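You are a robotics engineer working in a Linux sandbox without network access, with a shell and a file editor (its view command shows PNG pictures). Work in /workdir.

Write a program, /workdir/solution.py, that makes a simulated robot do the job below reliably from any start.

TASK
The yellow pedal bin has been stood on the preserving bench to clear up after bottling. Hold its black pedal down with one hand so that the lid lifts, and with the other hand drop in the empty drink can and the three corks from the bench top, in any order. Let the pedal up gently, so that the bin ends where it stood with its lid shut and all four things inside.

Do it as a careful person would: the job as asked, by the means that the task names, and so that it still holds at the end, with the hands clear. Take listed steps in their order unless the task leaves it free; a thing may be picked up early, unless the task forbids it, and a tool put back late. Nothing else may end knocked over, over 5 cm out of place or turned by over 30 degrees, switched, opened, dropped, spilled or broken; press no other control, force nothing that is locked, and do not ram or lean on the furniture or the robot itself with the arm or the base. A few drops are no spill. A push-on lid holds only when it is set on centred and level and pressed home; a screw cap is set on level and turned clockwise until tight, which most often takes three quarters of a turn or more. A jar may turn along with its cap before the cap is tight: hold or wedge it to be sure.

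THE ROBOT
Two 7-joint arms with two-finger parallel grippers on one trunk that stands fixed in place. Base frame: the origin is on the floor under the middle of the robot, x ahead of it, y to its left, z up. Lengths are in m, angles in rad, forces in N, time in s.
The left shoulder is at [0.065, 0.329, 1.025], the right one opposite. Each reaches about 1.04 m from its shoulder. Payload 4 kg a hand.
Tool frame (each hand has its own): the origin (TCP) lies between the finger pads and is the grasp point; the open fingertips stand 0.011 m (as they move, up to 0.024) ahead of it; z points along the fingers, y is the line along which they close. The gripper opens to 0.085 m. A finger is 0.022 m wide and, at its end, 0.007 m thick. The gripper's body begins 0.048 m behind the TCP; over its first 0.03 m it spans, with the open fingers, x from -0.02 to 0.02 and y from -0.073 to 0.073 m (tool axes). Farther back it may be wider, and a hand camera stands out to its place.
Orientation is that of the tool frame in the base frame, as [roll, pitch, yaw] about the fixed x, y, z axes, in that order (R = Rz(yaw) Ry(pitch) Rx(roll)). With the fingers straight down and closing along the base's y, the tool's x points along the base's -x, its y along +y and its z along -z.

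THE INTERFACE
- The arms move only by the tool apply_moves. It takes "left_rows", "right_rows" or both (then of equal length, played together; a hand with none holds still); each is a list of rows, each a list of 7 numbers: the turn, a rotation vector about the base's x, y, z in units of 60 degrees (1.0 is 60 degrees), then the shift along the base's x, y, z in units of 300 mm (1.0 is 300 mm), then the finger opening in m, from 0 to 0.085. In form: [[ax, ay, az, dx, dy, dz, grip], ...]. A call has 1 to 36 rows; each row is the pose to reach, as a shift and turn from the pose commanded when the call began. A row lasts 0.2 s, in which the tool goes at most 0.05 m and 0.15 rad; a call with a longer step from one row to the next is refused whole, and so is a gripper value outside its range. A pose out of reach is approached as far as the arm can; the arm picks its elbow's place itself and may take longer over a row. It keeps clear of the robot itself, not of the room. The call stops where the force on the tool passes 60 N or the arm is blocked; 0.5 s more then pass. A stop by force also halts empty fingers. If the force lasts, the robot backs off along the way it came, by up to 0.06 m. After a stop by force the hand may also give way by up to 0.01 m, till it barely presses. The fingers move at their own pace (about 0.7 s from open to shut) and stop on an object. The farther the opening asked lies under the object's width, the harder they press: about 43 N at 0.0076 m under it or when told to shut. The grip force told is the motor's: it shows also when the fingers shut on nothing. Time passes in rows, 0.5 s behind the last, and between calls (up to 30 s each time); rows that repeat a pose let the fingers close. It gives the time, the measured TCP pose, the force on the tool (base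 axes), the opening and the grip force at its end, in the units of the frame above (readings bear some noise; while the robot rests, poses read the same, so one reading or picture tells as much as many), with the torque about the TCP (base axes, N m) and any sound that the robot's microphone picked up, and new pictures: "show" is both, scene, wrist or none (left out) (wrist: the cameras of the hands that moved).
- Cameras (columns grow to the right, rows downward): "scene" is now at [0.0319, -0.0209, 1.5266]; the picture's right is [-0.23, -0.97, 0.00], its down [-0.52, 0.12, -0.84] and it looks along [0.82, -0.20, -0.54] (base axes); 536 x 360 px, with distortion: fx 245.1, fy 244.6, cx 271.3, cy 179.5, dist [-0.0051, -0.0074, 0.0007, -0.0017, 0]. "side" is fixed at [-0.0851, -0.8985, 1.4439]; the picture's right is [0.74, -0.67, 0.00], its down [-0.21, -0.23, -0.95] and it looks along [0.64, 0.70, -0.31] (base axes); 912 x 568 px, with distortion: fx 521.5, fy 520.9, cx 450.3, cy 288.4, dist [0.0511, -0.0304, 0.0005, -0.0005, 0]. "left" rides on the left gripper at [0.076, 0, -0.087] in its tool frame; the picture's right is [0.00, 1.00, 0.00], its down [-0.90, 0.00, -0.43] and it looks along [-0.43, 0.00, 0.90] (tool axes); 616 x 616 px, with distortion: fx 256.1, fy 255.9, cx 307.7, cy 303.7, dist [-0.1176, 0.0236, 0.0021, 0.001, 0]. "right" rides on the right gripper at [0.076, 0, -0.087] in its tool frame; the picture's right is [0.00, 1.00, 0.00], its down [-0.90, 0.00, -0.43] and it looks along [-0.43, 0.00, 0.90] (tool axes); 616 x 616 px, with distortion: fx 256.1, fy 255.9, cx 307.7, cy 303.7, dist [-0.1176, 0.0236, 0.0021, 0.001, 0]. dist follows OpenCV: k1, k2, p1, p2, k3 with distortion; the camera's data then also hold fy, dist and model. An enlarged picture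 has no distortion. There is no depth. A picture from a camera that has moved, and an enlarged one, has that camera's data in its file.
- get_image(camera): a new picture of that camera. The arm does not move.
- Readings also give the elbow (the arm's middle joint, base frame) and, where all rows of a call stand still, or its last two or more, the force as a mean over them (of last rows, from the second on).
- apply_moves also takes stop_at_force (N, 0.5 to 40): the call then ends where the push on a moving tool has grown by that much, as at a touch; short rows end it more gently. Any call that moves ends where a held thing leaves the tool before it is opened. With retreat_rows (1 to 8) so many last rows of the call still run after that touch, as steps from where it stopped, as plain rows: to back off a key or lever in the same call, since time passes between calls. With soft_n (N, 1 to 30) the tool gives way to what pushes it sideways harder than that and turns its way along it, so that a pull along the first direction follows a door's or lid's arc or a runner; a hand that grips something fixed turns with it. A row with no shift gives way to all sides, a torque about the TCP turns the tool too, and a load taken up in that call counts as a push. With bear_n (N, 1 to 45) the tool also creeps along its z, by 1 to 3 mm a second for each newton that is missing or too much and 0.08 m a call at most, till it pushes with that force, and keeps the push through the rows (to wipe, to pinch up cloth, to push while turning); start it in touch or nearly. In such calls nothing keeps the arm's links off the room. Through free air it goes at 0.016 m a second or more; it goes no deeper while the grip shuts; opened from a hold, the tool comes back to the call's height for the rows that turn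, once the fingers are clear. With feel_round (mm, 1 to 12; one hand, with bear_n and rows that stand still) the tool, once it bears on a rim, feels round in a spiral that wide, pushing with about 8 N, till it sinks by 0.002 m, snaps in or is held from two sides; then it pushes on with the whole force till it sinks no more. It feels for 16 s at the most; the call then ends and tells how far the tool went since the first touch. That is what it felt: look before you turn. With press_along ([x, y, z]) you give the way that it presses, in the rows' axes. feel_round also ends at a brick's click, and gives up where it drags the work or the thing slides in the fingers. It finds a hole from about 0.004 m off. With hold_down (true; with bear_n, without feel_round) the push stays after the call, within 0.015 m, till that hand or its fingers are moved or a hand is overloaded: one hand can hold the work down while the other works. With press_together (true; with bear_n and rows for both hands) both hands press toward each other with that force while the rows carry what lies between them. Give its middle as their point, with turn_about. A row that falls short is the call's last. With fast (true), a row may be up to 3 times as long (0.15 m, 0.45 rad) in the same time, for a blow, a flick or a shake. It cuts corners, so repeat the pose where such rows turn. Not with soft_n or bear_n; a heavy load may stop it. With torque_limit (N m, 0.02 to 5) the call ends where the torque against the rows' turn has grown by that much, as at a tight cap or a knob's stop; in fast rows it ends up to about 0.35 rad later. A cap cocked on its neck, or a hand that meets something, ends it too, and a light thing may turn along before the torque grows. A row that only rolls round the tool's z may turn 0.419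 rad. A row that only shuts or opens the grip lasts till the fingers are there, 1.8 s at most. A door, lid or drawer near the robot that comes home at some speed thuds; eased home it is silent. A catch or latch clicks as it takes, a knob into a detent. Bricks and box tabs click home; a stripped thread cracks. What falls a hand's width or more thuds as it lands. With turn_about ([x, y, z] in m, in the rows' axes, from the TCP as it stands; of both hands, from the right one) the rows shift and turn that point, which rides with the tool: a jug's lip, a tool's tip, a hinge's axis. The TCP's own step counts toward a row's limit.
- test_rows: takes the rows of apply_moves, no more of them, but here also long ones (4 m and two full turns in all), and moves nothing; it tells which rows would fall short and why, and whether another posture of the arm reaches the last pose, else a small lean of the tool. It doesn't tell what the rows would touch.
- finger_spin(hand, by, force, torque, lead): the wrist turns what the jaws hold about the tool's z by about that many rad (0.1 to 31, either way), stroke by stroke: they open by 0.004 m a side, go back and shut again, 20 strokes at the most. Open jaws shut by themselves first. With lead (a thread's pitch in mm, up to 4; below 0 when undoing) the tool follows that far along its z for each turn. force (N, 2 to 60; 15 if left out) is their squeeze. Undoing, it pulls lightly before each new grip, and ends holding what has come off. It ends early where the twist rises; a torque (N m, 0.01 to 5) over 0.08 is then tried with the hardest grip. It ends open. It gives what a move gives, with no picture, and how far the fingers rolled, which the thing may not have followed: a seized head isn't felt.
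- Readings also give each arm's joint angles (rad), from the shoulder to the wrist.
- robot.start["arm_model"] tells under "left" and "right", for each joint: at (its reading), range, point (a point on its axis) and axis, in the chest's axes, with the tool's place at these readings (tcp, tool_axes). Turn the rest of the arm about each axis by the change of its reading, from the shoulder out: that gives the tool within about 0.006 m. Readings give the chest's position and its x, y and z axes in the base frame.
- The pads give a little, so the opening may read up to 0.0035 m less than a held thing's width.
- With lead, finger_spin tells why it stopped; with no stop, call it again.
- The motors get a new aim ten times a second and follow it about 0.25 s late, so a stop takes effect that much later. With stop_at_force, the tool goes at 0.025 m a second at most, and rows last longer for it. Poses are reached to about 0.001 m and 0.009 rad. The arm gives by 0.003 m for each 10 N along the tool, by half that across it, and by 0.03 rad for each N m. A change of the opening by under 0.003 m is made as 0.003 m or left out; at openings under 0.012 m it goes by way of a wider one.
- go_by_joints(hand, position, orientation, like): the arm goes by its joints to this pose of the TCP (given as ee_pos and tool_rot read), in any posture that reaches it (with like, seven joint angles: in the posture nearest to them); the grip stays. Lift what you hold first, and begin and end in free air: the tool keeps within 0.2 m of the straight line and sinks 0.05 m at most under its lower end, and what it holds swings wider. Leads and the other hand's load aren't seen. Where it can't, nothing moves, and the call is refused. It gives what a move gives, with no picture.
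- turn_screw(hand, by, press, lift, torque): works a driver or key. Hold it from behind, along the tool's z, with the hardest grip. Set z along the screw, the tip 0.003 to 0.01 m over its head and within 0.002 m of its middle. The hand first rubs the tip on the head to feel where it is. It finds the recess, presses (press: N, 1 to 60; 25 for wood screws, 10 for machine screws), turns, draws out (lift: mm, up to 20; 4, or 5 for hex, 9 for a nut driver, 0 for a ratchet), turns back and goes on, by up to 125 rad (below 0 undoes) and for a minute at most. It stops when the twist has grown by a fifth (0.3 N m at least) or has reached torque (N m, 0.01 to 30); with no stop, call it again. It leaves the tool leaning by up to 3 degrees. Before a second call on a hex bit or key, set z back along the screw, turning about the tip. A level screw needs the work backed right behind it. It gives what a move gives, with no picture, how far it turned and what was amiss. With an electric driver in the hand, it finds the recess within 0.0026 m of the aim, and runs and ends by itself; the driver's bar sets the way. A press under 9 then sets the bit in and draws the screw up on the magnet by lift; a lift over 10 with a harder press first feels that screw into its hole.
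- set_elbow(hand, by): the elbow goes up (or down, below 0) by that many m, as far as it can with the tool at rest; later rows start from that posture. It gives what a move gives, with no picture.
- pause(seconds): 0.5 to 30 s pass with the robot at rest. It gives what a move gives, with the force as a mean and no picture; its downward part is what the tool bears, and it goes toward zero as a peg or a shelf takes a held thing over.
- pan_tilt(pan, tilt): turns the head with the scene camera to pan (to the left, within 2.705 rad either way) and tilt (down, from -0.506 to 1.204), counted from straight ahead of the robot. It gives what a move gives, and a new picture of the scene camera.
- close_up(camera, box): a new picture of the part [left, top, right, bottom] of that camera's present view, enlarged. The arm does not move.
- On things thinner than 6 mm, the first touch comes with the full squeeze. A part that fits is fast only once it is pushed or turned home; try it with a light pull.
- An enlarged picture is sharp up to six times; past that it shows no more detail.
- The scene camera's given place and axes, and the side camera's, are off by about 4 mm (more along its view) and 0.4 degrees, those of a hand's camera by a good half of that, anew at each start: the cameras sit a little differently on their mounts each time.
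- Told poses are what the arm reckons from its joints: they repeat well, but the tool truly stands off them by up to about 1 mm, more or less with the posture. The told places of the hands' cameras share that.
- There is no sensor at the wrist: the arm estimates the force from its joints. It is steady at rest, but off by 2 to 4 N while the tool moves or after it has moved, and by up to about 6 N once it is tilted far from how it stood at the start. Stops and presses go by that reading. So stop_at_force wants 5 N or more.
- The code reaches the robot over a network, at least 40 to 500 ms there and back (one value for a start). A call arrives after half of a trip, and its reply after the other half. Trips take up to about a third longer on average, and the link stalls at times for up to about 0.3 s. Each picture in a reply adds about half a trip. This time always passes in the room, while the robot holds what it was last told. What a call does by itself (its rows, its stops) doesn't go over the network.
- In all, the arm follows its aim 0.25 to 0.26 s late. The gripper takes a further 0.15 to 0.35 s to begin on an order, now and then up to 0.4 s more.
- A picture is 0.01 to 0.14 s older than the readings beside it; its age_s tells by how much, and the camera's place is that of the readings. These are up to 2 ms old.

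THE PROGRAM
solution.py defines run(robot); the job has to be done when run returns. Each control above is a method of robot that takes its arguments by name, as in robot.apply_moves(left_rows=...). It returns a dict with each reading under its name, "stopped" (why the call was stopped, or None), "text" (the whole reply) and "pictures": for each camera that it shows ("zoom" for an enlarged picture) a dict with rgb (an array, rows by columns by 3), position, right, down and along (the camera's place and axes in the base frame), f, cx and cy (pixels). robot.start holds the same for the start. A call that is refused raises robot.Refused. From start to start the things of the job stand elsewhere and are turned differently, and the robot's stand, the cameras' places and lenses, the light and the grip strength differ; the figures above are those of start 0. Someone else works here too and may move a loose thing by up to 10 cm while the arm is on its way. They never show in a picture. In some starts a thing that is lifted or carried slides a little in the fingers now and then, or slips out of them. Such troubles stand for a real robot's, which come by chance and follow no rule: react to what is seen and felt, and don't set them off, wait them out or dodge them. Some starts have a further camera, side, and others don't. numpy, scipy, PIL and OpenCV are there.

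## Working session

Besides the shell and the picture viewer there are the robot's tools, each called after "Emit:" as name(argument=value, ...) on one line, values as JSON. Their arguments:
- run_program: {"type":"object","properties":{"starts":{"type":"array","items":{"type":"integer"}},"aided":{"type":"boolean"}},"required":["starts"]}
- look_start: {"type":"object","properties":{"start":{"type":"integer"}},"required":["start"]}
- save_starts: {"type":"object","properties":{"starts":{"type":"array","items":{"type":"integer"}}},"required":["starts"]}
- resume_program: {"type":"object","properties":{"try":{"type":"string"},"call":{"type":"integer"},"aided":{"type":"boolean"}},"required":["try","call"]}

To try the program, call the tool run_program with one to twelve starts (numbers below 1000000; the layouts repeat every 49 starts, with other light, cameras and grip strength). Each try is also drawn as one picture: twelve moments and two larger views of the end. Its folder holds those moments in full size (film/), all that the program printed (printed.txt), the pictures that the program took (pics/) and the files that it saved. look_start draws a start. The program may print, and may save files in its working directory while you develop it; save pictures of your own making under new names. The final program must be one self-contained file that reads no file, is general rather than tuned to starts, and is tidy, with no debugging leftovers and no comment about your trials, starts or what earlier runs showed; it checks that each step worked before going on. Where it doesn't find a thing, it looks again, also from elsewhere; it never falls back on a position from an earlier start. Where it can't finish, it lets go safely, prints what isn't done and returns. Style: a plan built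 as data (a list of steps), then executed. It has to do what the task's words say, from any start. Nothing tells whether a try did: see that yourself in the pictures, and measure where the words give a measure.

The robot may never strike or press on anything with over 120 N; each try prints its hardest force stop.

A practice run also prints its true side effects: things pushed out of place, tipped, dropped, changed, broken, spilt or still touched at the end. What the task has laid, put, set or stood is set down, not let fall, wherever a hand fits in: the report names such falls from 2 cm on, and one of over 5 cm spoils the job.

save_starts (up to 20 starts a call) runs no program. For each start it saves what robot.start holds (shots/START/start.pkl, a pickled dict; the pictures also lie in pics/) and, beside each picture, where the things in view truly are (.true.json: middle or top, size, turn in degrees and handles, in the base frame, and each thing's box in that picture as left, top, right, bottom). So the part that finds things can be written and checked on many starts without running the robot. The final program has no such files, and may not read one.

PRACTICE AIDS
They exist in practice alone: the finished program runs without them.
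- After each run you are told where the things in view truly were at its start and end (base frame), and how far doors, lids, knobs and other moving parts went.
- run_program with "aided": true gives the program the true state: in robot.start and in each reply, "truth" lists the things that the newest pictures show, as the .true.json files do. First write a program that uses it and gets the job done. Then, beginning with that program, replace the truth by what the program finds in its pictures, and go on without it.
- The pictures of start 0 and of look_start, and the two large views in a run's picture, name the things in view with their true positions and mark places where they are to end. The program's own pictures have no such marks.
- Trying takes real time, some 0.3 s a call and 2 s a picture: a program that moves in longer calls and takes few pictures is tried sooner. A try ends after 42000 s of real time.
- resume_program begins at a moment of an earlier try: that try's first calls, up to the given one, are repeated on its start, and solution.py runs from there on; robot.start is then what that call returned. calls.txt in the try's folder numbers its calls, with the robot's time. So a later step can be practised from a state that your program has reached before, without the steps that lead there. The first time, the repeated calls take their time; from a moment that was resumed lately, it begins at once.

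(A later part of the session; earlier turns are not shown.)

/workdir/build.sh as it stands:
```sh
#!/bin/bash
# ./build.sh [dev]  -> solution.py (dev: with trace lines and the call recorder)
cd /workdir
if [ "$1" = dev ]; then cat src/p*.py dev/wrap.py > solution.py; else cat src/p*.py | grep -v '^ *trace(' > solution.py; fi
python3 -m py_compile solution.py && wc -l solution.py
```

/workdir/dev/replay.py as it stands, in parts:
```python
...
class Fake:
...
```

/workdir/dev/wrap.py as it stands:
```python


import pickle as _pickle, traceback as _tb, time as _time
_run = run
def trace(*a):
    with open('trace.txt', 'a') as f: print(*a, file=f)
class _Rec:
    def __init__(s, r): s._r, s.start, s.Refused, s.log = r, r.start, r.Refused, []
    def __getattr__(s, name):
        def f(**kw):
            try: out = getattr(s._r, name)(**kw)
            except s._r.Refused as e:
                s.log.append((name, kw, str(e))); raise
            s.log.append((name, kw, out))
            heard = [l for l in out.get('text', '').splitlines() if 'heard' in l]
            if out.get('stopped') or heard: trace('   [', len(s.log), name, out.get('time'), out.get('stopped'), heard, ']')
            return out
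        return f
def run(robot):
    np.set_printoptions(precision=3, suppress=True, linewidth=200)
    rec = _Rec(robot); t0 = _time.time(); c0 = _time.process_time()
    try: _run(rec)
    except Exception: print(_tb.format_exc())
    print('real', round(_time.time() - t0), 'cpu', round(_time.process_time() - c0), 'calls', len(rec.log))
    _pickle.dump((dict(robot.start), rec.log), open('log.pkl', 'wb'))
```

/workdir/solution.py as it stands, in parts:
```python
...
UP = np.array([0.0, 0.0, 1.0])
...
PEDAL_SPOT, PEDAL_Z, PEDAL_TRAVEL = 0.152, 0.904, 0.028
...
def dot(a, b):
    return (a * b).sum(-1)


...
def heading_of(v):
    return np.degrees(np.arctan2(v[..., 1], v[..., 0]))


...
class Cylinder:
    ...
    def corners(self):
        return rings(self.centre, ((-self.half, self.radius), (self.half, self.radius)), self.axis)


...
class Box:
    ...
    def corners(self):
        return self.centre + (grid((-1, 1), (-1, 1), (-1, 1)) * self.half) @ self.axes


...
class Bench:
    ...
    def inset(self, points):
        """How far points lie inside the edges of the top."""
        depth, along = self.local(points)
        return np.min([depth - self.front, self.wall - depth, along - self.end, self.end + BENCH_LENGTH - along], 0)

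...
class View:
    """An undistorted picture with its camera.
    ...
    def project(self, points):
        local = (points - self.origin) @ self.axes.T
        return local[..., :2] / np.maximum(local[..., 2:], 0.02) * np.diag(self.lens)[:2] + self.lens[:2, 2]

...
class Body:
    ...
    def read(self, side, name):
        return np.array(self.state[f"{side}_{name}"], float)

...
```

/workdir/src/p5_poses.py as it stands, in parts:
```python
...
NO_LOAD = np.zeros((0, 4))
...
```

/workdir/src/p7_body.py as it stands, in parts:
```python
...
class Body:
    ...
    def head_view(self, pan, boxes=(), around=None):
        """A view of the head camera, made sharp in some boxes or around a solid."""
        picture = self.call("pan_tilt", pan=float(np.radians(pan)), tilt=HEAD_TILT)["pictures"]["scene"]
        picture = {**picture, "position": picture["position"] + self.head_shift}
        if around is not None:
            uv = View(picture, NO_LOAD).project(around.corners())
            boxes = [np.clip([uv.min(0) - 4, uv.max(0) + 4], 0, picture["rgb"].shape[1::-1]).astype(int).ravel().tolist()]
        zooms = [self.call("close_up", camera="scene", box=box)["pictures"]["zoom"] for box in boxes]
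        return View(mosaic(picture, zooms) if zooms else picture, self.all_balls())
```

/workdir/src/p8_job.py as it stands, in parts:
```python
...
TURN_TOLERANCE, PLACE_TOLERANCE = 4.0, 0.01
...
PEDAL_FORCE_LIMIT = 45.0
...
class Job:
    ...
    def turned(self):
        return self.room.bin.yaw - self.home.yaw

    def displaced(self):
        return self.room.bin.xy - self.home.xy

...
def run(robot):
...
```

Emit:
run_program(starts=[134,103,183,156,184,148,166,157,186,162,181,168], aided=true)

```text
start 134: the program ran to its end; ended at 558 s after 250 calls; force stops 0; side effects: none; picture: runs/027_start134/film.png
truly, at the start (base frame, m): empty lemonade can middle [0.546, -0.125, 0.917], turned 65.0 degrees; yellow recycling bin middle [0.945, -0.188, 1.032], turned 1.0 degrees; cork middle [0.608, 0.021, 0.881], turned 77.0 degrees; cork middle [0.574, 0.462, 0.881], turned 43.0 degrees; cork middle [0.771, 0.209, 0.881], turned 48.0 degrees; vinegar cruet middle [0.6, 0.388, 0.902], turned -90.0 degrees; lettuce middle [0.6, 0.55, 0.906], turned -90.0 degrees
truly, at the end (base frame, m): empty lemonade can middle [0.91, -0.118, 0.917], turned -65.0 degrees; yellow recycling bin middle [0.94, -0.185, 1.032], turned -3.0 degrees; cork middle [0.872, -0.249, 0.896], turned -161.0 degrees; cork middle [1.03, -0.154, 0.896], turned 179.0 degrees; cork middle [0.889, -0.174, 0.896], turned -75.0 degrees; lettuce middle [0.6, 0.55, 0.906], turned -90.0 degrees; vinegar cruet middle [0.6, 0.388, 0.902], turned -90.0 degrees
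truly, parts that move: vinegar crock tap turns from 0 (shut) to 90 (open) degrees: 0 at the start, 0 to 0 on the way, 0 at the end; yellow recycling bin lid turns from 0 (shut) to 94 (open) degrees: -0 at the start, -0 to 68.2 on the way, -0 at the end; yellow recycling bin pedal turns from 0 (shut) to 6 (open) degrees: -0 at the start, -0 to 6.5 on the way, -0 at the end; can crusher lever turns from 0 (shut) to 85 (open) degrees: 85 at the start, 85 to 85 on the way, 85 at the end; empty preserving jar lid turns from 0 (shut) to 115 (open) degrees: -0 at the start, -0 to -0 on the way, -0 at the end; jar of mirabelles clip turns from 0 (shut) to 110 (open) degrees: -0 at the start, -0 to -0 on the way, -0 at the end; jar of stewed apple clip turns from 0 (shut) to 110 (open) degrees: -0 at the start, -0 to -0 on the way, -0 at the end; empty preserving jar lid turns from 0 (shut) to 115 (open) degrees: -0 at the start, -0 to -0 on the way, -0 at the end
Done.
real 1235 cpu 17 calls 250

start 103: the program ran to its end; ended at 395 s after 188 calls; force stops 0; side effects: none; picture: runs/027_start103/film.png
truly, at the start (base frame, m): empty lemonade can middle [0.528, -0.328, 0.917], turned 41.0 degrees; yellow recycling bin middle [0.81, -0.15, 1.032], turned -11.0 degrees; cork middle [0.501, -0.122, 0.881], turned 100.0 degrees; cork middle [0.599, -0.064, 0.881], turned -71.0 degrees; cork middle [0.478, 0.083, 0.881], turned 174.0 degrees; vinegar cruet middle [0.55, 0.25, 0.902], turned -90.0 degrees; lettuce middle [0.55, 0.6, 0.906], turned -90.0 degrees; vinegar crock tap middle [0.765, 0.38, 1.043], turned to 0.0 degrees (shut 0.0, open 90.0)
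truly, at the end (base frame, m): empty lemonade can middle [0.814, -0.128, 0.917], turned 108.0 degrees; yellow recycling bin middle [0.81, -0.15, 1.032], turned -11.0 degrees; cork middle [0.897, -0.158, 0.896], turned -101.0 degrees; cork middle [0.72, -0.161, 0.896], turned 69.0 degrees; cork middle [0.724, -0.135, 0.896], turned 67.0 degrees; lettuce middle [0.55, 0.6, 0.906], turned -90.0 degrees
truly, parts that move: vinegar crock tap turns from 0 (shut) to 90 (open) degrees: 0 at the start, 0 to 0 on the way, 0 at the end; yellow recycling bin pedal turns from 0 (shut) to 6 (open) degrees: -0 at the start, -0 to 6.5 on the way, -0 at the end; can crusher lever turns from 0 (shut) to 85 (open) degrees: 85 at the start, 85 to 85 on the way, 85 at the end; yellow recycling bin lid turns from 0 (shut) to 94 (open) degrees: -0 at the start, -0 to 68.2 on the way, -0 at the end; jar of mirabelles clip turns from 0 (shut) to 110 (open) degrees: -0 at the start, -0 to -0 on the way, -0 at the end; jar of ratatouille clip turns from 0 (shut) to 110 (open) degrees: -0 at the start, -0 to -0 on the way, -0 at the end; jar of stewed apple clip turns from 0 (shut) to 110 (open) degrees: -0 at the start, -0 to -0 on the way, -0 at the end
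a cork has slipped out of the fingers
Done.
real 918 cpu 10 calls 188

start 183: the program ran to its end; ended at 522 s after 259 calls; force stops 0; side effects: none; picture: runs/027_start183/film.png
truly, at the start (base frame, m): empty lemonade can middle [0.546, -0.125, 0.917], turned 65.0 degrees; yellow recycling bin middle [0.945, -0.188, 1.032], turned 1.0 degrees; cork middle [0.608, 0.021, 0.881], turned 77.0 degrees; cork middle [0.574, 0.462, 0.881], turned 43.0 degrees; cork middle [0.771, 0.209, 0.881], turned 48.0 degrees; vinegar cruet middle [0.6, 0.388, 0.902], turned -90.0 degrees; lettuce middle [0.6, 0.55, 0.906], turned -90.0 degrees; vinegar crock tap middle [0.815, 0.33, 1.043], turned to 0.0 degrees (shut 0.0, open 90.0)
truly, at the end (base frame, m): empty lemonade can middle [0.882, -0.164, 0.917], turned -38.0 degrees; yellow recycling bin middle [0.941, -0.182, 1.032], turned 4.0 degrees; cork middle [1.006, -0.169, 0.896], turned -164.0 degrees; cork middle [1.028, -0.203, 0.896], turned -48.0 degrees; cork middle [1.019, -0.125, 0.896], turned 26.0 degrees; lettuce middle [0.6, 0.55, 0.906], turned -90.0 degrees; vinegar cruet middle [0.6, 0.388, 0.902], turned -90.0 degrees
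truly, parts that move: vinegar crock tap turns from 0 (shut) to 90 (open) degrees: 0 at the start, 0 to 0 on the way, 0 at the end; yellow recycling bin lid turns from 0 (shut) to 94 (open) degrees: -0 at the start, -0 to 68.2 on the way, -0 at the end; yellow recycling bin pedal turns from 0 (shut) to 6 (open) degrees: -0 at the start, -0 to 6.5 on the way, -0 at the end; can crusher lever turns from 0 (shut) to 85 (open) degrees: 85 at the start, 85 to 85 on the way, 85 at the end; empty preserving jar lid turns from 0 (shut) to 115 (open) degrees: -0 at the start, -0 to -0 on the way, -0 at the end; empty preserving jar lid turns from 0 (shut) to 115 (open) degrees: -0 at the start, -0 to -0 on the way, -0 at the end; empty preserving jar lid turns from 0 (shut) to 115 (open) degrees: -0 at the start, -0 to -0 on the way, -0 at the end; salad spinner lid turns from 0 (shut) to 100 (open) degrees: -0 at the start, -0 to -0 on the way, -0 at the end
Done.
real 1204 cpu 19 calls 259

start 156: the program ran to its end; ended at 639 s after 289 calls; force stops 0; side effects: none; picture: runs/027_start156/film.png
truly, at the start (base frame, m): empty lemonade can middle [0.563, -0.535, 0.917], turned -113.0 degrees; yellow recycling bin middle [0.859, 0.041, 1.032], turned 115.0 degrees; cork middle [0.615, 0.201, 0.881], turned 31.0 degrees; cork middle [0.597, 0.4, 0.881], turned -61.0 degrees; cork middle [0.606, -0.053, 0.881], turned 58.0 degrees; vinegar cruet middle [0.55, 0.31, 0.902], turned -90.0 degrees; vinegar crock tap middle [0.765, 0.43, 1.043], turned to 0.0 degrees (shut 0.0, open 90.0); lettuce middle [0.55, 0.65, 0.906], turned -90.0 degrees; tall fridge-freezer fridge door middle [0.401, -0.969, 1.262], turned to 0.0 degrees (shut 0.0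, open 112.0)
truly, at the end (base frame, m): empty lemonade can middle [0.8, 0.0, 0.917], turned 35.0 degrees; yellow recycling bin middle [0.856, 0.042, 1.032], turned 117.0 degrees; cork middle [0.936, 0.1, 0.896], turned -143.0 degrees; cork middle [0.788, 0.103, 0.896], turned -5.0 degrees; cork middle [0.875, 0.131, 0.896], turned 21.0 degrees; lettuce middle [0.55, 0.65, 0.906], turned -90.0 degrees
truly, parts that move: vinegar crock tap turns from 0 (shut) to 90 (open) degrees: 0 at the start, 0 to 0 on the way, 0 at the end; tall fridge-freezer fridge door turns from 0 (shut) to 112 (open) degrees: 0 at the start, 0 to 0 on the way, 0 at the end; empty preserving jar lid turns from 0 (shut) to 115 (open) degrees: -0 at the start, -0 to -0 on the way, -0 at the end; empty preserving jar lid turns from 0 (shut) to 115 (open) degrees: -0 at the start, -0 to -0 on the way, -0 at the end; empty preserving jar lid turns from 0 (shut) to 115 (open) degrees: -0 at the start, -0 to -0 on the way, -0 at the end; yellow recycling bin pedal turns from 0 (shut) to 6 (open) degrees: -0 at the start, -0 to 6.5 on the way, -0 at the end; yellow recycling bin lid turns from 0 (shut) to 94 (open) degrees: -0 at the start, -0 to 68.2 on the way, -0 at the end; can crusher lever turns from 0 (shut) to 85 (open) degrees: 85 at the start, 85 to 85 on the way, 85 at the end
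a cork has slipped out of the fingers
Done.
real 1462 cpu 23 calls 289

start 184: the program ran to its end; ended at 319 s after 157 calls; force stops 0; side effects: none; picture: runs/027_start184/film.png
truly, at the start (base frame, m): empty lemonade can middle [0.544, -0.439, 0.917], turned 152.0 degrees; yellow recycling bin middle [0.732, -0.101, 1.032], turned 159.0 degrees; cork middle [0.479, -0.099, 0.881], turned -135.0 degrees; cork middle [0.489, 0.468, 0.881], turned -73.0 degrees; cork middle [0.48, 0.242, 0.881], turned 40.0 degrees; vinegar cruet middle [0.519, 0.36, 0.902], turned -90.0 degrees; lettuce middle [0.55, 0.6, 0.906], turned -90.0 degrees; vinegar crock tap middle [0.765, 0.38, 1.043], turned to 0.0 degrees (shut 0.0, open 90.0)
truly, at the end (base frame, m): empty lemonade can middle [0.708, -0.062, 0.917], turned -134.0 degrees; yellow recycling bin middle [0.732, -0.101, 1.032], turned 159.0 degrees; cork middle [0.784, -0.06, 0.896], turned -108.0 degrees; cork middle [0.674, -0.108, 0.896], turned 81.0 degrees; cork middle [0.641, -0.068, 0.896], turned -9.0 degrees; lettuce middle [0.55, 0.6, 0.906], turned -90.0 degrees; vinegar cruet middle [0.519, 0.36, 0.902], turned -90.0 degrees
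truly, parts that move: vinegar crock tap turns from 0 (shut) to 90 (open) degrees: 0 at the start, 0 to 0 on the way, 0 at the end; empty preserving jar lid turns from 0 (shut) to 115 (open) degrees: -0 at the start, -0 to -0 on the way, -0 at the end; empty preserving jar lid turns from 0 (shut) to 115 (open) degrees: -0 at the start, -0 to -0 on the way, -0 at the end; empty preserving jar lid turns from 0 (shut) to 115 (open) degrees: -0 at the start, -0 to -0 on the way, -0 at the end; empty preserving jar clip turns from 0 (shut) to 110 (open) degrees: -0 at the start, -0 to -0 on the way, -0 at the end; salad spinner lid turns from 0 (shut) to 100 (open) degrees: -0 at the start, -0 to -0 on the way, -0 at the end; salad spinner crank turns from 0 (shut) to 360 (open) degrees: -0 at the start, -0 to -0 on the way, -0 at the end; spinner basket turns from 0 (shut) to 360 (open) degrees: 0 at the start, 0 to 0 on the way, 0 at the end
Done.
real 741 cpu 15 calls 157

start 148: the program ran to its end; ended at 592 s after 293 calls; force stops 0; side effects: none; picture: runs/027_start148/film.png
truly, at the start (base frame, m): empty lemonade can middle [0.573, 0.117, 0.917], turned 63.0 degrees; yellow recycling bin middle [0.536, 0.41, 1.032], turned 151.0 degrees; cork middle [0.252, 0.437, 0.881], turned 78.0 degrees; cork middle [0.187, 0.464, 0.881], turned -49.0 degrees; cork middle [0.524, 0.674, 0.881], turned -138.0 degrees; yellow recycling bin lid middle [0.536, 0.411, 1.223], turned to -0.0 degrees (shut 0.0, open 94.0); yellow recycling bin pedal middle [0.608, 0.542, 0.899], turned to -0.0 degrees (shut 0.0, open 6.0)
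truly, at the end (base frame, m): empty lemonade can middle [0.496, 0.397, 0.917], turned -31.0 degrees; yellow recycling bin middle [0.544, 0.415, 1.032], turned 155.0 degrees; cork middle [0.621, 0.482, 0.896], turned -139.0 degrees; cork middle [0.521, 0.327, 0.896], turned 127.0 degrees; cork middle [0.491, 0.478, 0.896], turned 171.0 degrees; vinegar cruet middle [0.165, 0.612, 0.902], turned -45.0 degrees; vinegar crock tap middle [0.272, 0.81, 1.043], turned to 0.0 degrees (shut 0.0, open 90.0); lettuce middle [-0.035, 0.813, 0.906], turned -45.0 degrees; vinegar crock middle [0.332, 0.869, 1.014], turned -45.0 degrees
truly, parts that move: yellow recycling bin lid turns from 0 (shut) to 94 (open) degrees: -0 at the start, -0 to 68.2 on the way, -0 at the end; yellow recycling bin pedal turns from 0 (shut) to 6 (open) degrees: -0 at the start, -0 to 6.5 on the way, -0 at the end; vinegar crock tap turns from 0 (shut) to 90 (open) degrees: 0 at the start, 0 to 0 on the way, 0 at the end; can crusher lever turns from 0 (shut) to 85 (open) degrees: 85 at the start, 85 to 85 on the way, 85 at the end; jar of mirabelles clip turns from 0 (shut) to 110 (open) degrees: -0 at the start, -0 to -0 on the way, -0 at the end; jar of stewed apple clip turns from 0 (shut) to 110 (open) degrees: -0 at the start, -0 to -0 on the way, -0 at the end
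Done.
real 1386 cpu 31 calls 293

start 166: the program ran to its end; ended at 357 s after 161 calls; force stops 0; side effects: none; picture: runs/027_start166/film.png
truly, at the start (base frame, m): empty lemonade can middle [0.555, -0.235, 0.917], turned 51.0 degrees; yellow recycling bin middle [0.705, -0.013, 1.032], turned 2.0 degrees; cork middle [0.603, 0.299, 0.881], turned 124.0 degrees; cork middle [0.602, 0.156, 0.881], turned -74.0 degrees; cork middle [0.853, 0.265, 0.881], turned -9.0 degrees; vinegar cruet middle [0.55, 0.416, 0.902], turned -90.0 degrees; lettuce middle [0.55, 0.6, 0.906], turned -90.0 degrees; vinegar crock tap middle [0.765, 0.38, 1.043], turned to 0.0 degrees (shut 0.0, open 90.0); yellow recycling bin pedal middle [0.709, -0.163, 0.899], turned to -0.0 degrees (shut 0.0, open 6.0)
truly, at the end (base frame, m): empty lemonade can middle [0.656, 0.0, 0.917], turned 113.0 degrees; yellow recycling bin middle [0.705, -0.013, 1.032], turned 2.0 degrees; cork middle [0.726, -0.022, 0.896], turned -24.0 degrees; cork middle [0.644, -0.077, 0.896], turned -67.0 degrees; cork middle [0.692, -0.114, 0.905], turned 10.0 degrees; lettuce middle [0.55, 0.6, 0.906], turned -90.0 degrees; vinegar cruet middle [0.55, 0.416, 0.902], turned -90.0 degrees
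truly, parts that move: vinegar crock tap turns from 0 (shut) to 90 (open) degrees: 0 at the start, 0 to 0 on the way, 0 at the end; yellow recycling bin pedal turns from 0 (shut) to 6 (open) degrees: -0 at the start, -0 to 6.5 on the way, -0 at the end; yellow recycling bin lid turns from 0 (shut) to 94 (open) degrees: -0 at the start, -0 to 68.2 on the way, -0 at the end; can crusher lever turns from 0 (shut) to 85 (open) degrees: 85 at the start, 85 to 85 on the way, 85 at the end; jar of mirabelles clip turns from 0 (shut) to 110 (open) degrees: -0 at the start, -0 to -0 on the way, -0 at the end; jar of ratatouille clip turns from 0 (shut) to 110 (open) degrees: -0 at the start, -0 to -0 on the way, -0 at the end; empty preserving jar lid turns from 0 (shut) to 115 (open) degrees: -0 at the start, -0 to -0 on the way, -0 at the end
Done.
real 814 cpu 19 calls 161

start 157: the program ran to its end; ended at 369 s after 172 calls; force stops 0; side effects: none; picture: runs/027_start157/film.png
truly, at the start (base frame, m): empty lemonade can middle [0.65, -0.322, 0.917], turned -131.0 degrees; yellow recycling bin middle [0.817, -0.094, 1.032], turned -68.0 degrees; cork middle [0.576, -0.137, 0.881], turned 146.0 degrees; cork middle [0.611, 0.307, 0.881], turned -180.0 degrees; cork middle [0.524, 0.204, 0.881], turned 148.0 degrees; vinegar cruet middle [0.6, 0.233, 0.902], turned -90.0 degrees; yellow recycling bin pedal middle [0.678, -0.149, 0.899], turned to -0.0 degrees (shut 0.0, open 6.0); lettuce middle [0.6, 0.65, 0.906], turned -90.0 degrees
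truly, at the end (base frame, m): empty lemonade can middle [0.829, -0.138, 0.917], turned -13.0 degrees; yellow recycling bin middle [0.817, -0.094, 1.032], turned -68.0 degrees; cork middle [0.918, -0.11, 0.896], turned 169.0 degrees; cork middle [0.771, -0.184, 0.896], turned 16.0 degrees; cork middle [0.737, -0.049, 0.896], turned -90.0 degrees
truly, parts that move: yellow recycling bin pedal turns from 0 (shut) to 6 (open) degrees: -0 at the start, -0 to 6.5 on the way, -0 at the end; vinegar crock tap turns from 0 (shut) to 90 (open) degrees: 0 at the start, 0 to 0 on the way, 0 at the end; yellow recycling bin lid turns from 0 (shut) to 94 (open) degrees: -0 at the start, -0 to 68.2 on the way, -0 at the end; empty preserving jar lid turns from 0 (shut) to 115 (open) degrees: -0 at the start, -0 to -0 on the way, -0 at the end; can crusher lever turns from 0 (shut) to 85 (open) degrees: 85 at the start, 85 to 85 on the way, 85 at the end; jar of mirabelles clip turns from 0 (shut) to 110 (open) degrees: -0 at the start, -0 to -0 on the way, -0 at the end; jar of ratatouille clip turns from 0 (shut) to 110 (open) degrees: -0 at the start, -0 to -0 on the way, -0 at the end; jar of stewed apple clip turns from 0 (shut) to 110 (open) degrees: -0 at the start, -0 to -0 on the way, -0 at the end
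Done.
real 815 cpu 20 calls 172

start 186: the program ran to its end; ended at 565 s after 258 calls; force stops 0; side effects: none; picture: runs/027_start186/film.png
truly, at the start (base frame, m): empty lemonade can middle [0.531, -0.392, 0.917], turned -127.0 degrees; yellow recycling bin middle [0.905, -0.166, 1.032], turned -132.0 degrees; cork middle [0.541, 0.313, 0.881], turned 118.0 degrees; cork middle [0.537, 0.262, 0.881], turned -32.0 degrees; cork middle [0.817, 0.169, 0.881], turned 176.0 degrees; vinegar cruet middle [0.631, 0.36, 0.902], turned -90.0 degrees; lettuce middle [0.55, 0.6, 0.906], turned -90.0 degrees; vinegar crock tap middle [0.765, 0.38, 1.043], turned to 0.0 degrees (shut 0.0, open 90.0)
truly, at the end (base frame, m): empty lemonade can middle [0.97, -0.146, 0.917], turned 13.0 degrees; yellow recycling bin middle [0.903, -0.162, 1.032], turned -130.0 degrees; cork middle [0.819, -0.168, 0.896], turned -85.0 degrees; cork middle [0.966, -0.228, 0.896], turned 17.0 degrees; cork middle [0.89, -0.15, 0.896], turned -157.0 degrees; lettuce middle [0.55, 0.6, 0.906], turned -90.0 degrees
truly, parts that move: vinegar crock tap turns from 0 (shut) to 90 (open) degrees: 0 at the start, 0 to 0 on the way, 0 at the end; can crusher lever turns from 0 (shut) to 85 (open) degrees: 85 at the start, 85 to 85 on the way, 85 at the end; yellow recycling bin pedal turns from 0 (shut) to 6 (open) degrees: -0 at the start, -0 to 6.5 on the way, -0 at the end; yellow recycling bin lid turns from 0 (shut) to 94 (open) degrees: -0 at the start, -0 to 68.2 on the way, -0 at the end; empty preserving jar lid turns from 0 (shut) to 115 (open) degrees: -0 at the start, -0 to -0 on the way, -0 at the end; empty preserving jar lid turns from 0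 (shut) to 115 (open) degrees: -0 at the start, -0 to -0 on the way, -0 at the end; empty preserving jar lid turns from 0 (shut) to 115 (open) degrees: -0 at the start, -0 to -0 on the way, -0 at the end
Done.
real 1308 cpu 35 calls 258

start 162: the program ran to its end; ended at 343 s after 156 calls; force stops 0; side effects: none; picture: runs/027_start162/film.png
truly, at the start (base frame, m): empty lemonade can middle [0.53, -0.23, 0.917], turned 177.0 degrees; yellow recycling bin middle [0.687, 0.078, 1.032], turned -110.0 degrees; cork middle [0.483, 0.054, 0.881], turned 69.0 degrees; cork middle [0.551, 0.327, 0.881], turned 151.0 degrees; cork middle [0.631, 0.33, 0.881], turned -123.0 degrees; vinegar cruet middle [0.55, 0.481, 0.902], turned -90.0 degrees; yellow recycling bin pedal middle [0.546, 0.13, 0.899], turned to -0.0 degrees (shut 0.0, open 6.0); lettuce middle [0.55, 0.6, 0.906], turned -90.0 degrees; vinegar crock tap middle [0.765, 0.38, 1.043], turned to 0.0 degrees (shut 0.0, open 90.0); yellow recycling bin lid middle [0.686, 0.078, 1.223], turned to -0.0 degrees (shut 0.0, open 94.0)
truly, at the end (base frame, m): empty lemonade can middle [0.722, 0.038, 0.917], turned -137.0 degrees; yellow recycling bin middle [0.687, 0.078, 1.032], turned -110.0 degrees; cork middle [0.605, 0.111, 0.896], turned 69.0 degrees; cork middle [0.672, 0.175, 0.896], turned 115.0 degrees; cork middle [0.625, 0.142, 0.896], turned -87.0 degrees; lettuce middle [0.55, 0.6, 0.906], turned -90.0 degrees; vinegar cruet middle [0.55, 0.481, 0.902], turned -90.0 degrees
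truly, parts that move: yellow recycling bin pedal turns from 0 (shut) to 6 (open) degrees: -0 at the start, -0 to 6.5 on the way, -0 at the end; vinegar crock tap turns from 0 (shut) to 90 (open) degrees: 0 at the start, 0 to 0 on the way, 0 at the end; yellow recycling bin lid turns from 0 (shut) to 94 (open) degrees: -0 at the start, -0 to 68.2 on the way, -0 at the end; empty preserving jar lid turns from 0 (shut) to 115 (open) degrees: -0 at the start, -0 to -0 on the way, -0 at the end; empty preserving jar clip turns from 0 (shut) to 110 (open) degrees: -0 at the start, -0 to -0 on the way, -0 at the end; empty preserving jar lid turns from 0 (shut) to 115 (open) degrees: -0 at the start, -0 to -0 on the way, -0 at the end; empty preserving jar lid turns from 0 (shut) to 115 (open) degrees: -0 at the start, -0 to -0 on the way, -0 at the end; spinner basket turns from 0 (shut) to 360 (open) degrees: 0 at the start, 0 to 0 on the way, 0 at the end
Done.
real 783 cpu 17 calls 156

start 181: the program ran to its end; ended at 643 s after 311 calls; force stops 0; side effects: none; picture: runs/027_start181/film.png
truly, at the start (base frame, m): empty lemonade can middle [0.545, -0.543, 0.917], turned -59.0 degrees; yellow recycling bin middle [0.842, -0.105, 1.032], turned 28.0 degrees; cork middle [0.521, 0.084, 0.881], turned 3.0 degrees; cork middle [0.496, 0.011, 0.881], turned -12.0 degrees; cork middle [0.643, -0.024, 0.881], turned -120.0 degrees; vinegar cruet middle [0.55, 0.22, 0.902], turned -90.0 degrees; vinegar crock tap middle [0.765, 0.43, 1.043], turned to 0.0 degrees (shut 0.0, open 90.0); lettuce middle [0.55, 0.65, 0.906], turned -90.0 degrees
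truly, at the end (base frame, m): empty lemonade can middle [0.793, -0.058, 0.917], turned -52.0 degrees; yellow recycling bin middle [0.844, -0.101, 1.032], turned 30.0 degrees; cork middle [0.889, -0.009, 0.896], turned -116.0 degrees; cork middle [0.848, -0.203, 0.896], turned -89.0 degrees; cork middle [0.932, -0.07, 0.896], turned -67.0 degrees; lettuce middle [0.55, 0.65, 0.906], turned -90.0 degrees
truly, parts that move: vinegar crock tap turns from 0 (shut) to 90 (open) degrees: 0 at the start, 0 to 0 on the way, 0 at the end; yellow recycling bin lid turns from 0 (shut) to 94 (open) degrees: -0 at the start, -0 to 68.2 on the way, -0 at the end; yellow recycling bin pedal turns from 0 (shut) to 6 (open) degrees: -0 at the start, -0 to 6.5 on the way, -0 at the end; can crusher lever turns from 0 (shut) to 85 (open) degrees: 85 at the start, 85 to 85 on the way, 85 at the end; jar of mirabelles clip turns from 0 (shut) to 110 (open) degrees: -0 at the start, -0 to -0 on the way, -0 at the end; jar of ratatouille clip turns from 0 (shut) to 110 (open) degrees: -0 at the start, -0 to -0 on the way, -0 at the end; jar of stewed apple clip turns from 0 (shut) to 110 (open) degrees: -0 at the start, -0 to -0 on the way, -0 at the end; jar of stewed apple lid turns from 0 (shut) to 115 (open) degrees: -0 at the start, -0 to -0 on the way, -0 at the end
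a can has slipped out of the fingers
Done.
real 1485 cpu 29 calls 311

start 168: the program ran to its end; ended at 412 s after 197 calls; force stops 0; side effects: none; picture: runs/027_start168/film.png
truly, at the start (base frame, m): empty lemonade can middle [0.54, -0.403, 0.917], turned 76.0 degrees; yellow recycling bin middle [0.881, -0.031, 1.032], turned -77.0 degrees; cork middle [0.656, -0.13, 0.881], turned -160.0 degrees; cork middle [0.639, 0.069, 0.881], turned -77.0 degrees; cork middle [0.702, 0.164, 0.881], turned 39.0 degrees; vinegar cruet middle [0.6, 0.167, 0.902], turned -90.0 degrees; lettuce middle [0.6, 0.6, 0.906], turned -90.0 degrees
truly, at the end (base frame, m): empty lemonade can middle [0.879, -0.07, 0.941], turned 90.0 degrees; yellow recycling bin middle [0.881, -0.031, 1.032], turned -77.0 degrees; cork middle [0.874, -0.016, 0.896], turned -114.0 degrees; cork middle [0.824, -0.002, 0.896], turned -122.0 degrees; cork middle [0.853, 0.022, 0.896], turned -75.0 degrees
truly, parts that move: vinegar crock tap turns from 0 (shut) to 90 (open) degrees: 0 at the start, 0 to 0 on the way, 0 at the end; yellow recycling bin pedal turns from 0 (shut) to 6 (open) degrees: -0 at the start, -0 to 6.5 on the way, -0 at the end; yellow recycling bin lid turns from 0 (shut) to 94 (open) degrees: -0 at the start, -0 to 68.2 on the way, -0 at the end; empty preserving jar lid turns from 0 (shut) to 115 (open) degrees: -0 at the start, -0 to -0 on the way, -0 at the end; empty preserving jar clip turns from 0 (shut) to 110 (open) degrees: -0 at the start, -0 to -0 on the way, -0 at the end; empty preserving jar lid turns from 0 (shut) to 115 (open) degrees: -0 at the start, -0 to -0 on the way, -0 at the end; empty preserving jar lid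 turns from 0 (shut) to 115 (open) degrees: -0 at the start, -0 to -0 on the way, -0 at the end; can crusher lever turns from 0 (shut) to 85 (open) degrees: 85 at the start, 85 to 85 on the way, 85 at the end
Done.
real 965 cpu 22 calls 197
```

```bash
cd /workdir; ./build.sh; python3 -m pyflakes solution.py 2>&1 | head; python3 - <<'EOF'
import ast,re,collections
s=open('solution.py').read(); t=ast.parse(s)
defs=[n.name for n in ast.walk(t) if isinstance(n,(ast.FunctionDef,ast.ClassDef))]
for n in t.body:
    if isinstance(n,ast.Assign):
        for x in ast.walk(n.targets[0]):
            if isinstance(x,ast.Name): defs.append(x.id)
    if isinstance(n,(ast.Import,ast.ImportFrom)): defs+= [a.asname or a.name for a in n.names]
words=collections.Counter(re.findall(r'\w+',s))
print('used once:',[d for d in set(defs) if words[d]<2])
# unused locals / arguments
for f in ast.walk(t):
    if isinstance(f,ast.FunctionDef):
        st={x.id for x in ast.walk(f) if isinstance(x,ast.Name) and isinstance(x.ctx,ast.Store)}|{a.arg for a in f.args.args}
        ld={x.id for x in ast.walk(f) if isinstance(x,ast.Name) and isinstance(x.ctx,ast.Load)}
        u=st-ld-{'_','self'}
        if u: print('unused in',f.name,u)
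print('longest lines',sorted(((len(l),i+1) for i,l in enumerate(s.splitlines())),reverse=True)[:12])
print('longest functions',sorted(((f.end_lineno-f.lineno+1,f.name) for f in ast.walk(t) if isinstance(f,ast.FunctionDef)),reverse=True)[:8])
EOF
grep -n -i 'truth\|open(\|pickle\|trace\|debug\|trial\|start [0-9]\|earlier\|todo\|sleep' solution.py; echo ---; grep -n '#' solution.py | cut -c1-170; echo ---; grep -n 'print(' solution.py
```

```text
1999 solution.py
python3.13: No module named pyflakes
used once: ['run']
longest lines [(123, 468), (122, 1824), (122, 1440), (121, 1908), (121, 1028), (120, 1959), (120, 1558), (120, 827), (119, 1863), (118, 1882), (118, 1832), (118, 1040)]
longest functions [(41, 'weigh'), (28, 'find_bench'), (26, 'choose_stroke'), (25, 'grasp_options'), (23, 'survey'), (23, 'solve'), (23, 'move_bin'), (21, 'get_ready')]
1082:            trials = np.repeat(way[None], 100, 0)
1083:            trials[:, i] += 0.5 * self.scatter(100)
1084:            exposures = self.exposure(trials) + np.where(trials[:, i, 2] < BENCH_Z + CARRY_HEIGHT, np.inf, 0)
1085:            trials = trials[np.argsort(exposures)[:min((exposures < self.exposure(way)).sum(), 25)]]
1086:            good = self.clear(trials[:, i - 1], trials[:, i]) & self.clear(trials[:, i], trials[:, i + 1])
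1087:            way = trials[good][0] if good.any() else way
---
29:CARRY_HEIGHT = 0.15  # just over the loose things
31:SIZES = {"can": (0.033, 0.115), "cork": (0.012, 0.042)}  # radius, length
33:# Round things are outlined as (height over the bench, radius).
41:# The bin's black parts: span toward the pedal, half width, span in z.
53:# ---------------------------------------------------------------- geometry
143:# ---------------------------------------------------------------- the room
186:    balls: np.ndarray  # rows of x, y, z, radius
194:    heading: float  # toward the wall
197:    end: float      # its right end, counted to the left
249:    yaw: float = 0.0    # where its pedal points
250:    lid: float = 0.0    # how far its lid is raised
251:    rough: bool = True  # placed by the head camera alone
292:    lying: float = None  # the heading of its axis, if it does not stand
293:    rough: bool = True   # placed by the head camera
323:    crock: list = field(default_factory=list)  # this and the next three are lists of solids
327:    things: list = field(default_factory=list)  # the can and the corks that lie about
368:# ---------------------------------------------------------------- the arms
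491:# ---------------------------------------------------------------- pictures
705:# ---------------------------------------------------------------- finding things
937:# ---------------------------------------------------------------- choosing poses
940:TIP = (0.0, 0.0, 0.02)  # the middle of the shut fingertips
941:LOOK_BACK = 0.1         # a thing is looked at from this far behind its grasp
943:TIGHT = -0.01           # how far the generous hand model may overlap where nothing else fits
945:WALL_TOUCH, WALL_CLEAR = 0.13, 0.168  # the fingertips' distance from the bin's axis
947:# From the most careful on: the gap to keep, how far inside the bench's edge a load stays, and the poses to try.
1127:    # In a tight place, the angles are refined and the fingers go in off centre.
1205:            skew = step * np.abs(left - right)  # unless the two places are nearly opposite, the bin slips out
1216:# ---------------------------------------------------------------- planning
1219:LID_MARGIN = 0.015  # from the wall, where the bin is moved
1230:    moves: list = field(default_factory=list)  # what is moved over first: hand, thing, new place
1333:# ---------------------------------------------------------------- the robot
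1335:FREE, NEAR = 0.025, 0.012  # metres per row
1348:        self.head_shift = np.zeros(3)  # what is known of the error in the head camera's place
1445:# ---------------------------------------------------------------- the steps
1449:NOTICEABLE = 2.5  # tolerances
1450:WALL_SQUEEZE, STROKE_LAG = 0.026, 2.0  # what the arms give across a stroke in m, and along it in degrees
1482:        self.held = {}                                   # what each hand holds
1483:        self.home = None                                 # the bin as it stood
1484:        self.touches = []                                # what has been done to it
1485:        self.touches_seen = 0                            # how many of them its last measure takes in
1486:        self.pressed = None                              # the press on the pedal
1487:        self.setbacks = []                               # places at which a thing could not be handled
1490:    # Getting about.
1546:    # Looking.
1687:    # Handling things.
1820:    # Handling the bin.
1861:        # The squeeze goes across each arm, the way in which it is soft.
1911:        if share < 0.9:  # the lid has met the wall, and is not to be pushed against it
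1955:# ---------------------------------------------------------------- the plan
---
1777:                print(slip)
1817:            print(f"a {thing.kind} is left for later: {trouble}")
1980:            print(f"{step.__name__}: {trouble}")
1999:    print("; ".join(f"Not done: {line}" for line in job.shortfalls()) or "Done.")
```

```bash
cd /workdir; grep -l Traceback runs/*/printed.txt; ls runs | cut -c1-3 | uniq -c | tail -12 | tr '\n' ' '; echo; awk 'length>120{print FILENAME":"FNR": "$0}' src/*.py; grep -h Warning runs/02[4-7]*/printed.txt | sort | uniq -c
```

```text
runs/004_start0/printed.txt
runs/007_start9/printed.txt
      1 016       8 017       1 018       8 019       3 020       8 021       6 022      12 023      12 024      12 025      12 026      12 027 
src/p2_arm.py:103:         joints = np.stack([sense * np.radians(heading_of(line)), np.arctan2(dot(np.cross(UP, upper), side), upper[..., 2]),
src/p5_poses.py:94:             good &= self.bench.inset(poses[..., :3]) >= min(self.inset, self.bench.inset(self.ends[:, :3]).min() - 0.015)
src/p7_body.py:110:             boxes = [np.clip([uv.min(0) - 4, uv.max(0) + 4], 0, picture["rgb"].shape[1::-1]).astype(int).ravel().tolist()]
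src/p8_job.py:383:         return max(abs(turn - self.turned()) / TURN_TOLERANCE, np.linalg.norm(shift - self.displaced()) / PLACE_TOLERANCE)
src/p8_job.py:405:             trace("stroke", round(sweep), [g.round(2).tolist() for g in grips.values()], "turned", round(self.turned(), 1), "off", self.displaced())
src/p8_job.py:471:             if stalled and now < top - 0.008 or stopped or force > PEDAL_FORCE_LIMIT or now < top - PEDAL_TRAVEL - 0.008:
```

View /workdir/runs/027_start183/film.png

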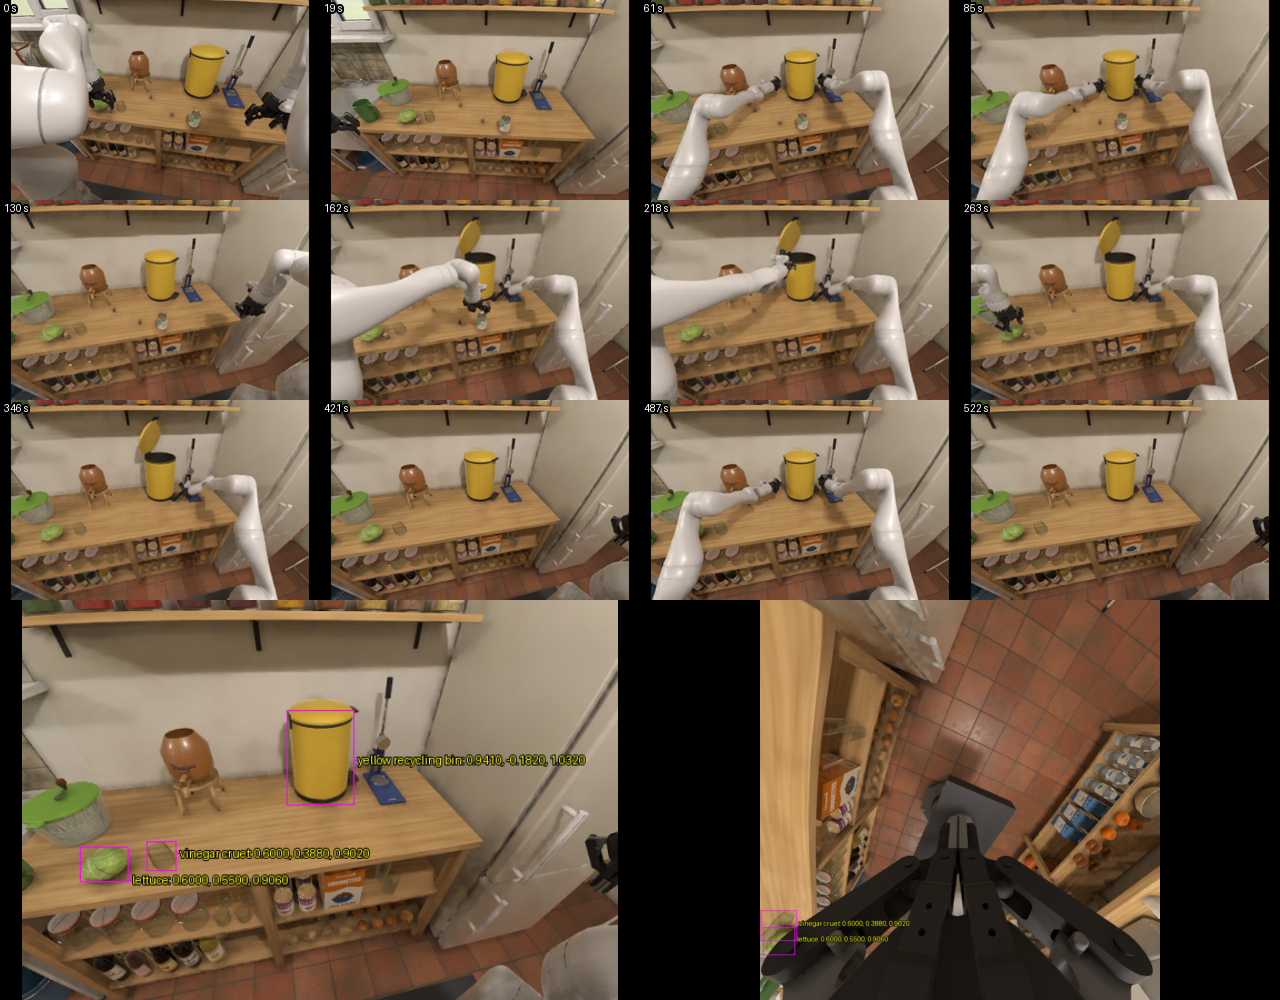

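```bash
cd /workdir; python3 - <<'EOF'
def sub(p,a,b):
    s=open(p).read(); assert s.count(a)==1,(p,a,s.count(a)); open(p,'w').write(s.replace(a,b))
sub('src/p2_arm.py','''        joints = np.stack([sense * np.radians(heading_of(line)), np.arctan2(dot(np.cross(UP, upper), side), upper[..., 2]),
                           0 * span, np.arccos(dot(upper, fore).clip(-1, 1)), -sense * bend,
                           np.arccos(ahead.clip(-1, 1)), sense * (twist + bend)], -1)
''','''        swing, lean = np.radians(heading_of(line)), np.arctan2(dot(np.cross(UP, upper), side), upper[..., 2])
        joints = np.stack([sense * swing, lean, 0 * span, np.arccos(dot(upper, fore).clip(-1, 1)),
                           -sense * bend, np.arccos(ahead.clip(-1, 1)), sense * (twist + bend)], -1)
''')
sub('src/p5_poses.py','''            good &= self.bench.inset(poses[..., :3]) >= min(self.inset, self.bench.inset(self.ends[:, :3]).min() - 0.015)
''','''            at_ends = self.bench.inset(self.ends[:, :3]).min()
            good &= self.bench.inset(poses[..., :3]) >= min(self.inset, at_ends - 0.015)
''')
s=open('src/p5_poses.py').read(); open('src/p5_poses.py','w').write(s.replace('trials','bent'))
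sub('src/p7_body.py','''            uv = View(picture, NO_LOAD).project(around.corners())
            boxes = [np.clip([uv.min(0) - 4, uv.max(0) + 4], 0, picture["rgb"].shape[1::-1]).astype(int).ravel().tolist()]
''','''            uv, size = View(picture, NO_LOAD).project(around.corners()), picture["rgb"].shape[1::-1]
            boxes = [np.clip([uv.min(0) - 4, uv.max(0) + 4], 0, size).astype(int).ravel().tolist()]
''')
sub('src/p8_job.py','''        return max(abs(turn - self.turned()) / TURN_TOLERANCE, np.linalg.norm(shift - self.displaced()) / PLACE_TOLERANCE)
''','''        return max(abs(turn - self.turned()) / TURN_TOLERANCE,
                   np.linalg.norm(shift - self.displaced()) / PLACE_TOLERANCE)
''')
sub('src/p8_job.py','''            if stalled and now < top - 0.008 or stopped or force > PEDAL_FORCE_LIMIT or now < top - PEDAL_TRAVEL - 0.008:
''','''            at_bottom = stalled and now < top - 0.008 or now < top - PEDAL_TRAVEL - 0.008
            if at_bottom or stopped or force > PEDAL_FORCE_LIMIT:
''')
EOF
./build.sh; awk 'length>120' solution.py | wc -l; sed -n '/def safer/,/return way/p' solution.py; cd dev; cat > t_same.py <<'EOF'
from replay import *
M=types.ModuleType('M'); sys.modules['M']=M
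exec(compile(open('/workdir/solution.py').read(),'solution.py','exec'),M.__dict__)
class Strict(Fake):
    worst=0
    def __getattr__(s,name):
        g=Fake.__getattr__(s,name)
        def f(**kw):
            k=s.log[s.i][1] if s.i<len(s.log) else {}
            assert set(k)==set(kw),(s.i,name)
            for key,v in kw.items():
                if not isinstance(v,str): s.worst=max(s.worst,float(np.abs(np.array(v,float)-np.array(k[key],float)).max()))
            return g(**kw)
        return f
for d in sys.argv[1:]:
    f=Strict(d); M.run(f); print(d,f.i,'of',len(f.log),'calls, largest difference',f.worst)
EOF
python3 t_same.py 027_start103 027_start156 027_start181 027_start148
```

```text
2002 solution.py
0
    def safer(self, way):
        """A way bent so that the load goes high only where it is well in from the bench's edges."""
        self.margin = max(self.margin, ROUTE_SEARCHES[1][0])
        while len(way) < 4 and travel(*self.ends) > 0.15:
            longest = travel(way[:-1], way[1:]).argmax()
            way = np.insert(way, longest + 1, way[longest:longest + 2].mean(0), 0)
        for i in list(range(1, len(way) - 1)) * 8:
            bent = np.repeat(way[None], 100, 0)
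            bent[:, i] += 0.5 * self.scatter(100)
            exposures = self.exposure(bent) + np.where(bent[:, i, 2] < BENCH_Z + CARRY_HEIGHT, np.inf, 0)
            bent = bent[np.argsort(exposures)[:min((exposures < self.exposure(way)).sum(), 25)]]
            good = self.clear(bent[:, i - 1], bent[:, i]) & self.clear(bent[:, i], bent[:, i + 1])
            way = bent[good][0] if good.any() else way
        return way
a cork has slipped out of the fingers
Done.
027_start103 188 of 188 calls, largest difference 0
a cork has slipped out of the fingers
Done.
027_start156 289 of 289 calls, largest difference 0
a can has slipped out of the fingers
Done.
027_start181 311 of 311 calls, largest difference 0
Done.
027_start148 293 of 293 calls, largest difference 0
```

```bash
cd /workdir; python3 - <<'EOF'
import numpy as np
r=np.random.default_rng(20261230); out=[]; seen=set()
while len(out)<49:
    n=int(r.integers(1000,1000000))
    if n%49 not in seen: seen.add(n%49); out.append(n)
for i in range(0,49,12): print(out[i:i+12],[n%49 for n in out[i:i+12]])
EOF
```

```text
[829197, 899481, 144351, 892006, 836541, 264193, 889094, 283777, 635238, 607787, 144035, 84730] [19, 37, 46, 10, 13, 34, 38, 18, 2, 40, 24, 9]
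[848441, 898209, 841001, 887872, 775761, 31511, 107537, 348713, 104985, 954924, 206220, 552201] [6, 39, 14, 41, 42, 4, 31, 29, 27, 12, 28, 20]
[872984, 463758, 48582, 814503, 701139, 793162, 787300, 843763, 671889, 479130, 434145, 44499] [0, 22, 23, 25, 47, 48, 17, 32, 1, 8, 5, 7]
[665456, 262145, 310038, 273054, 977781, 281192, 940027, 815405, 251881, 749939, 145318, 137461] [36, 44, 15, 26, 35, 30, 11, 45, 21, 43, 33, 16]
[288123] [3]
```

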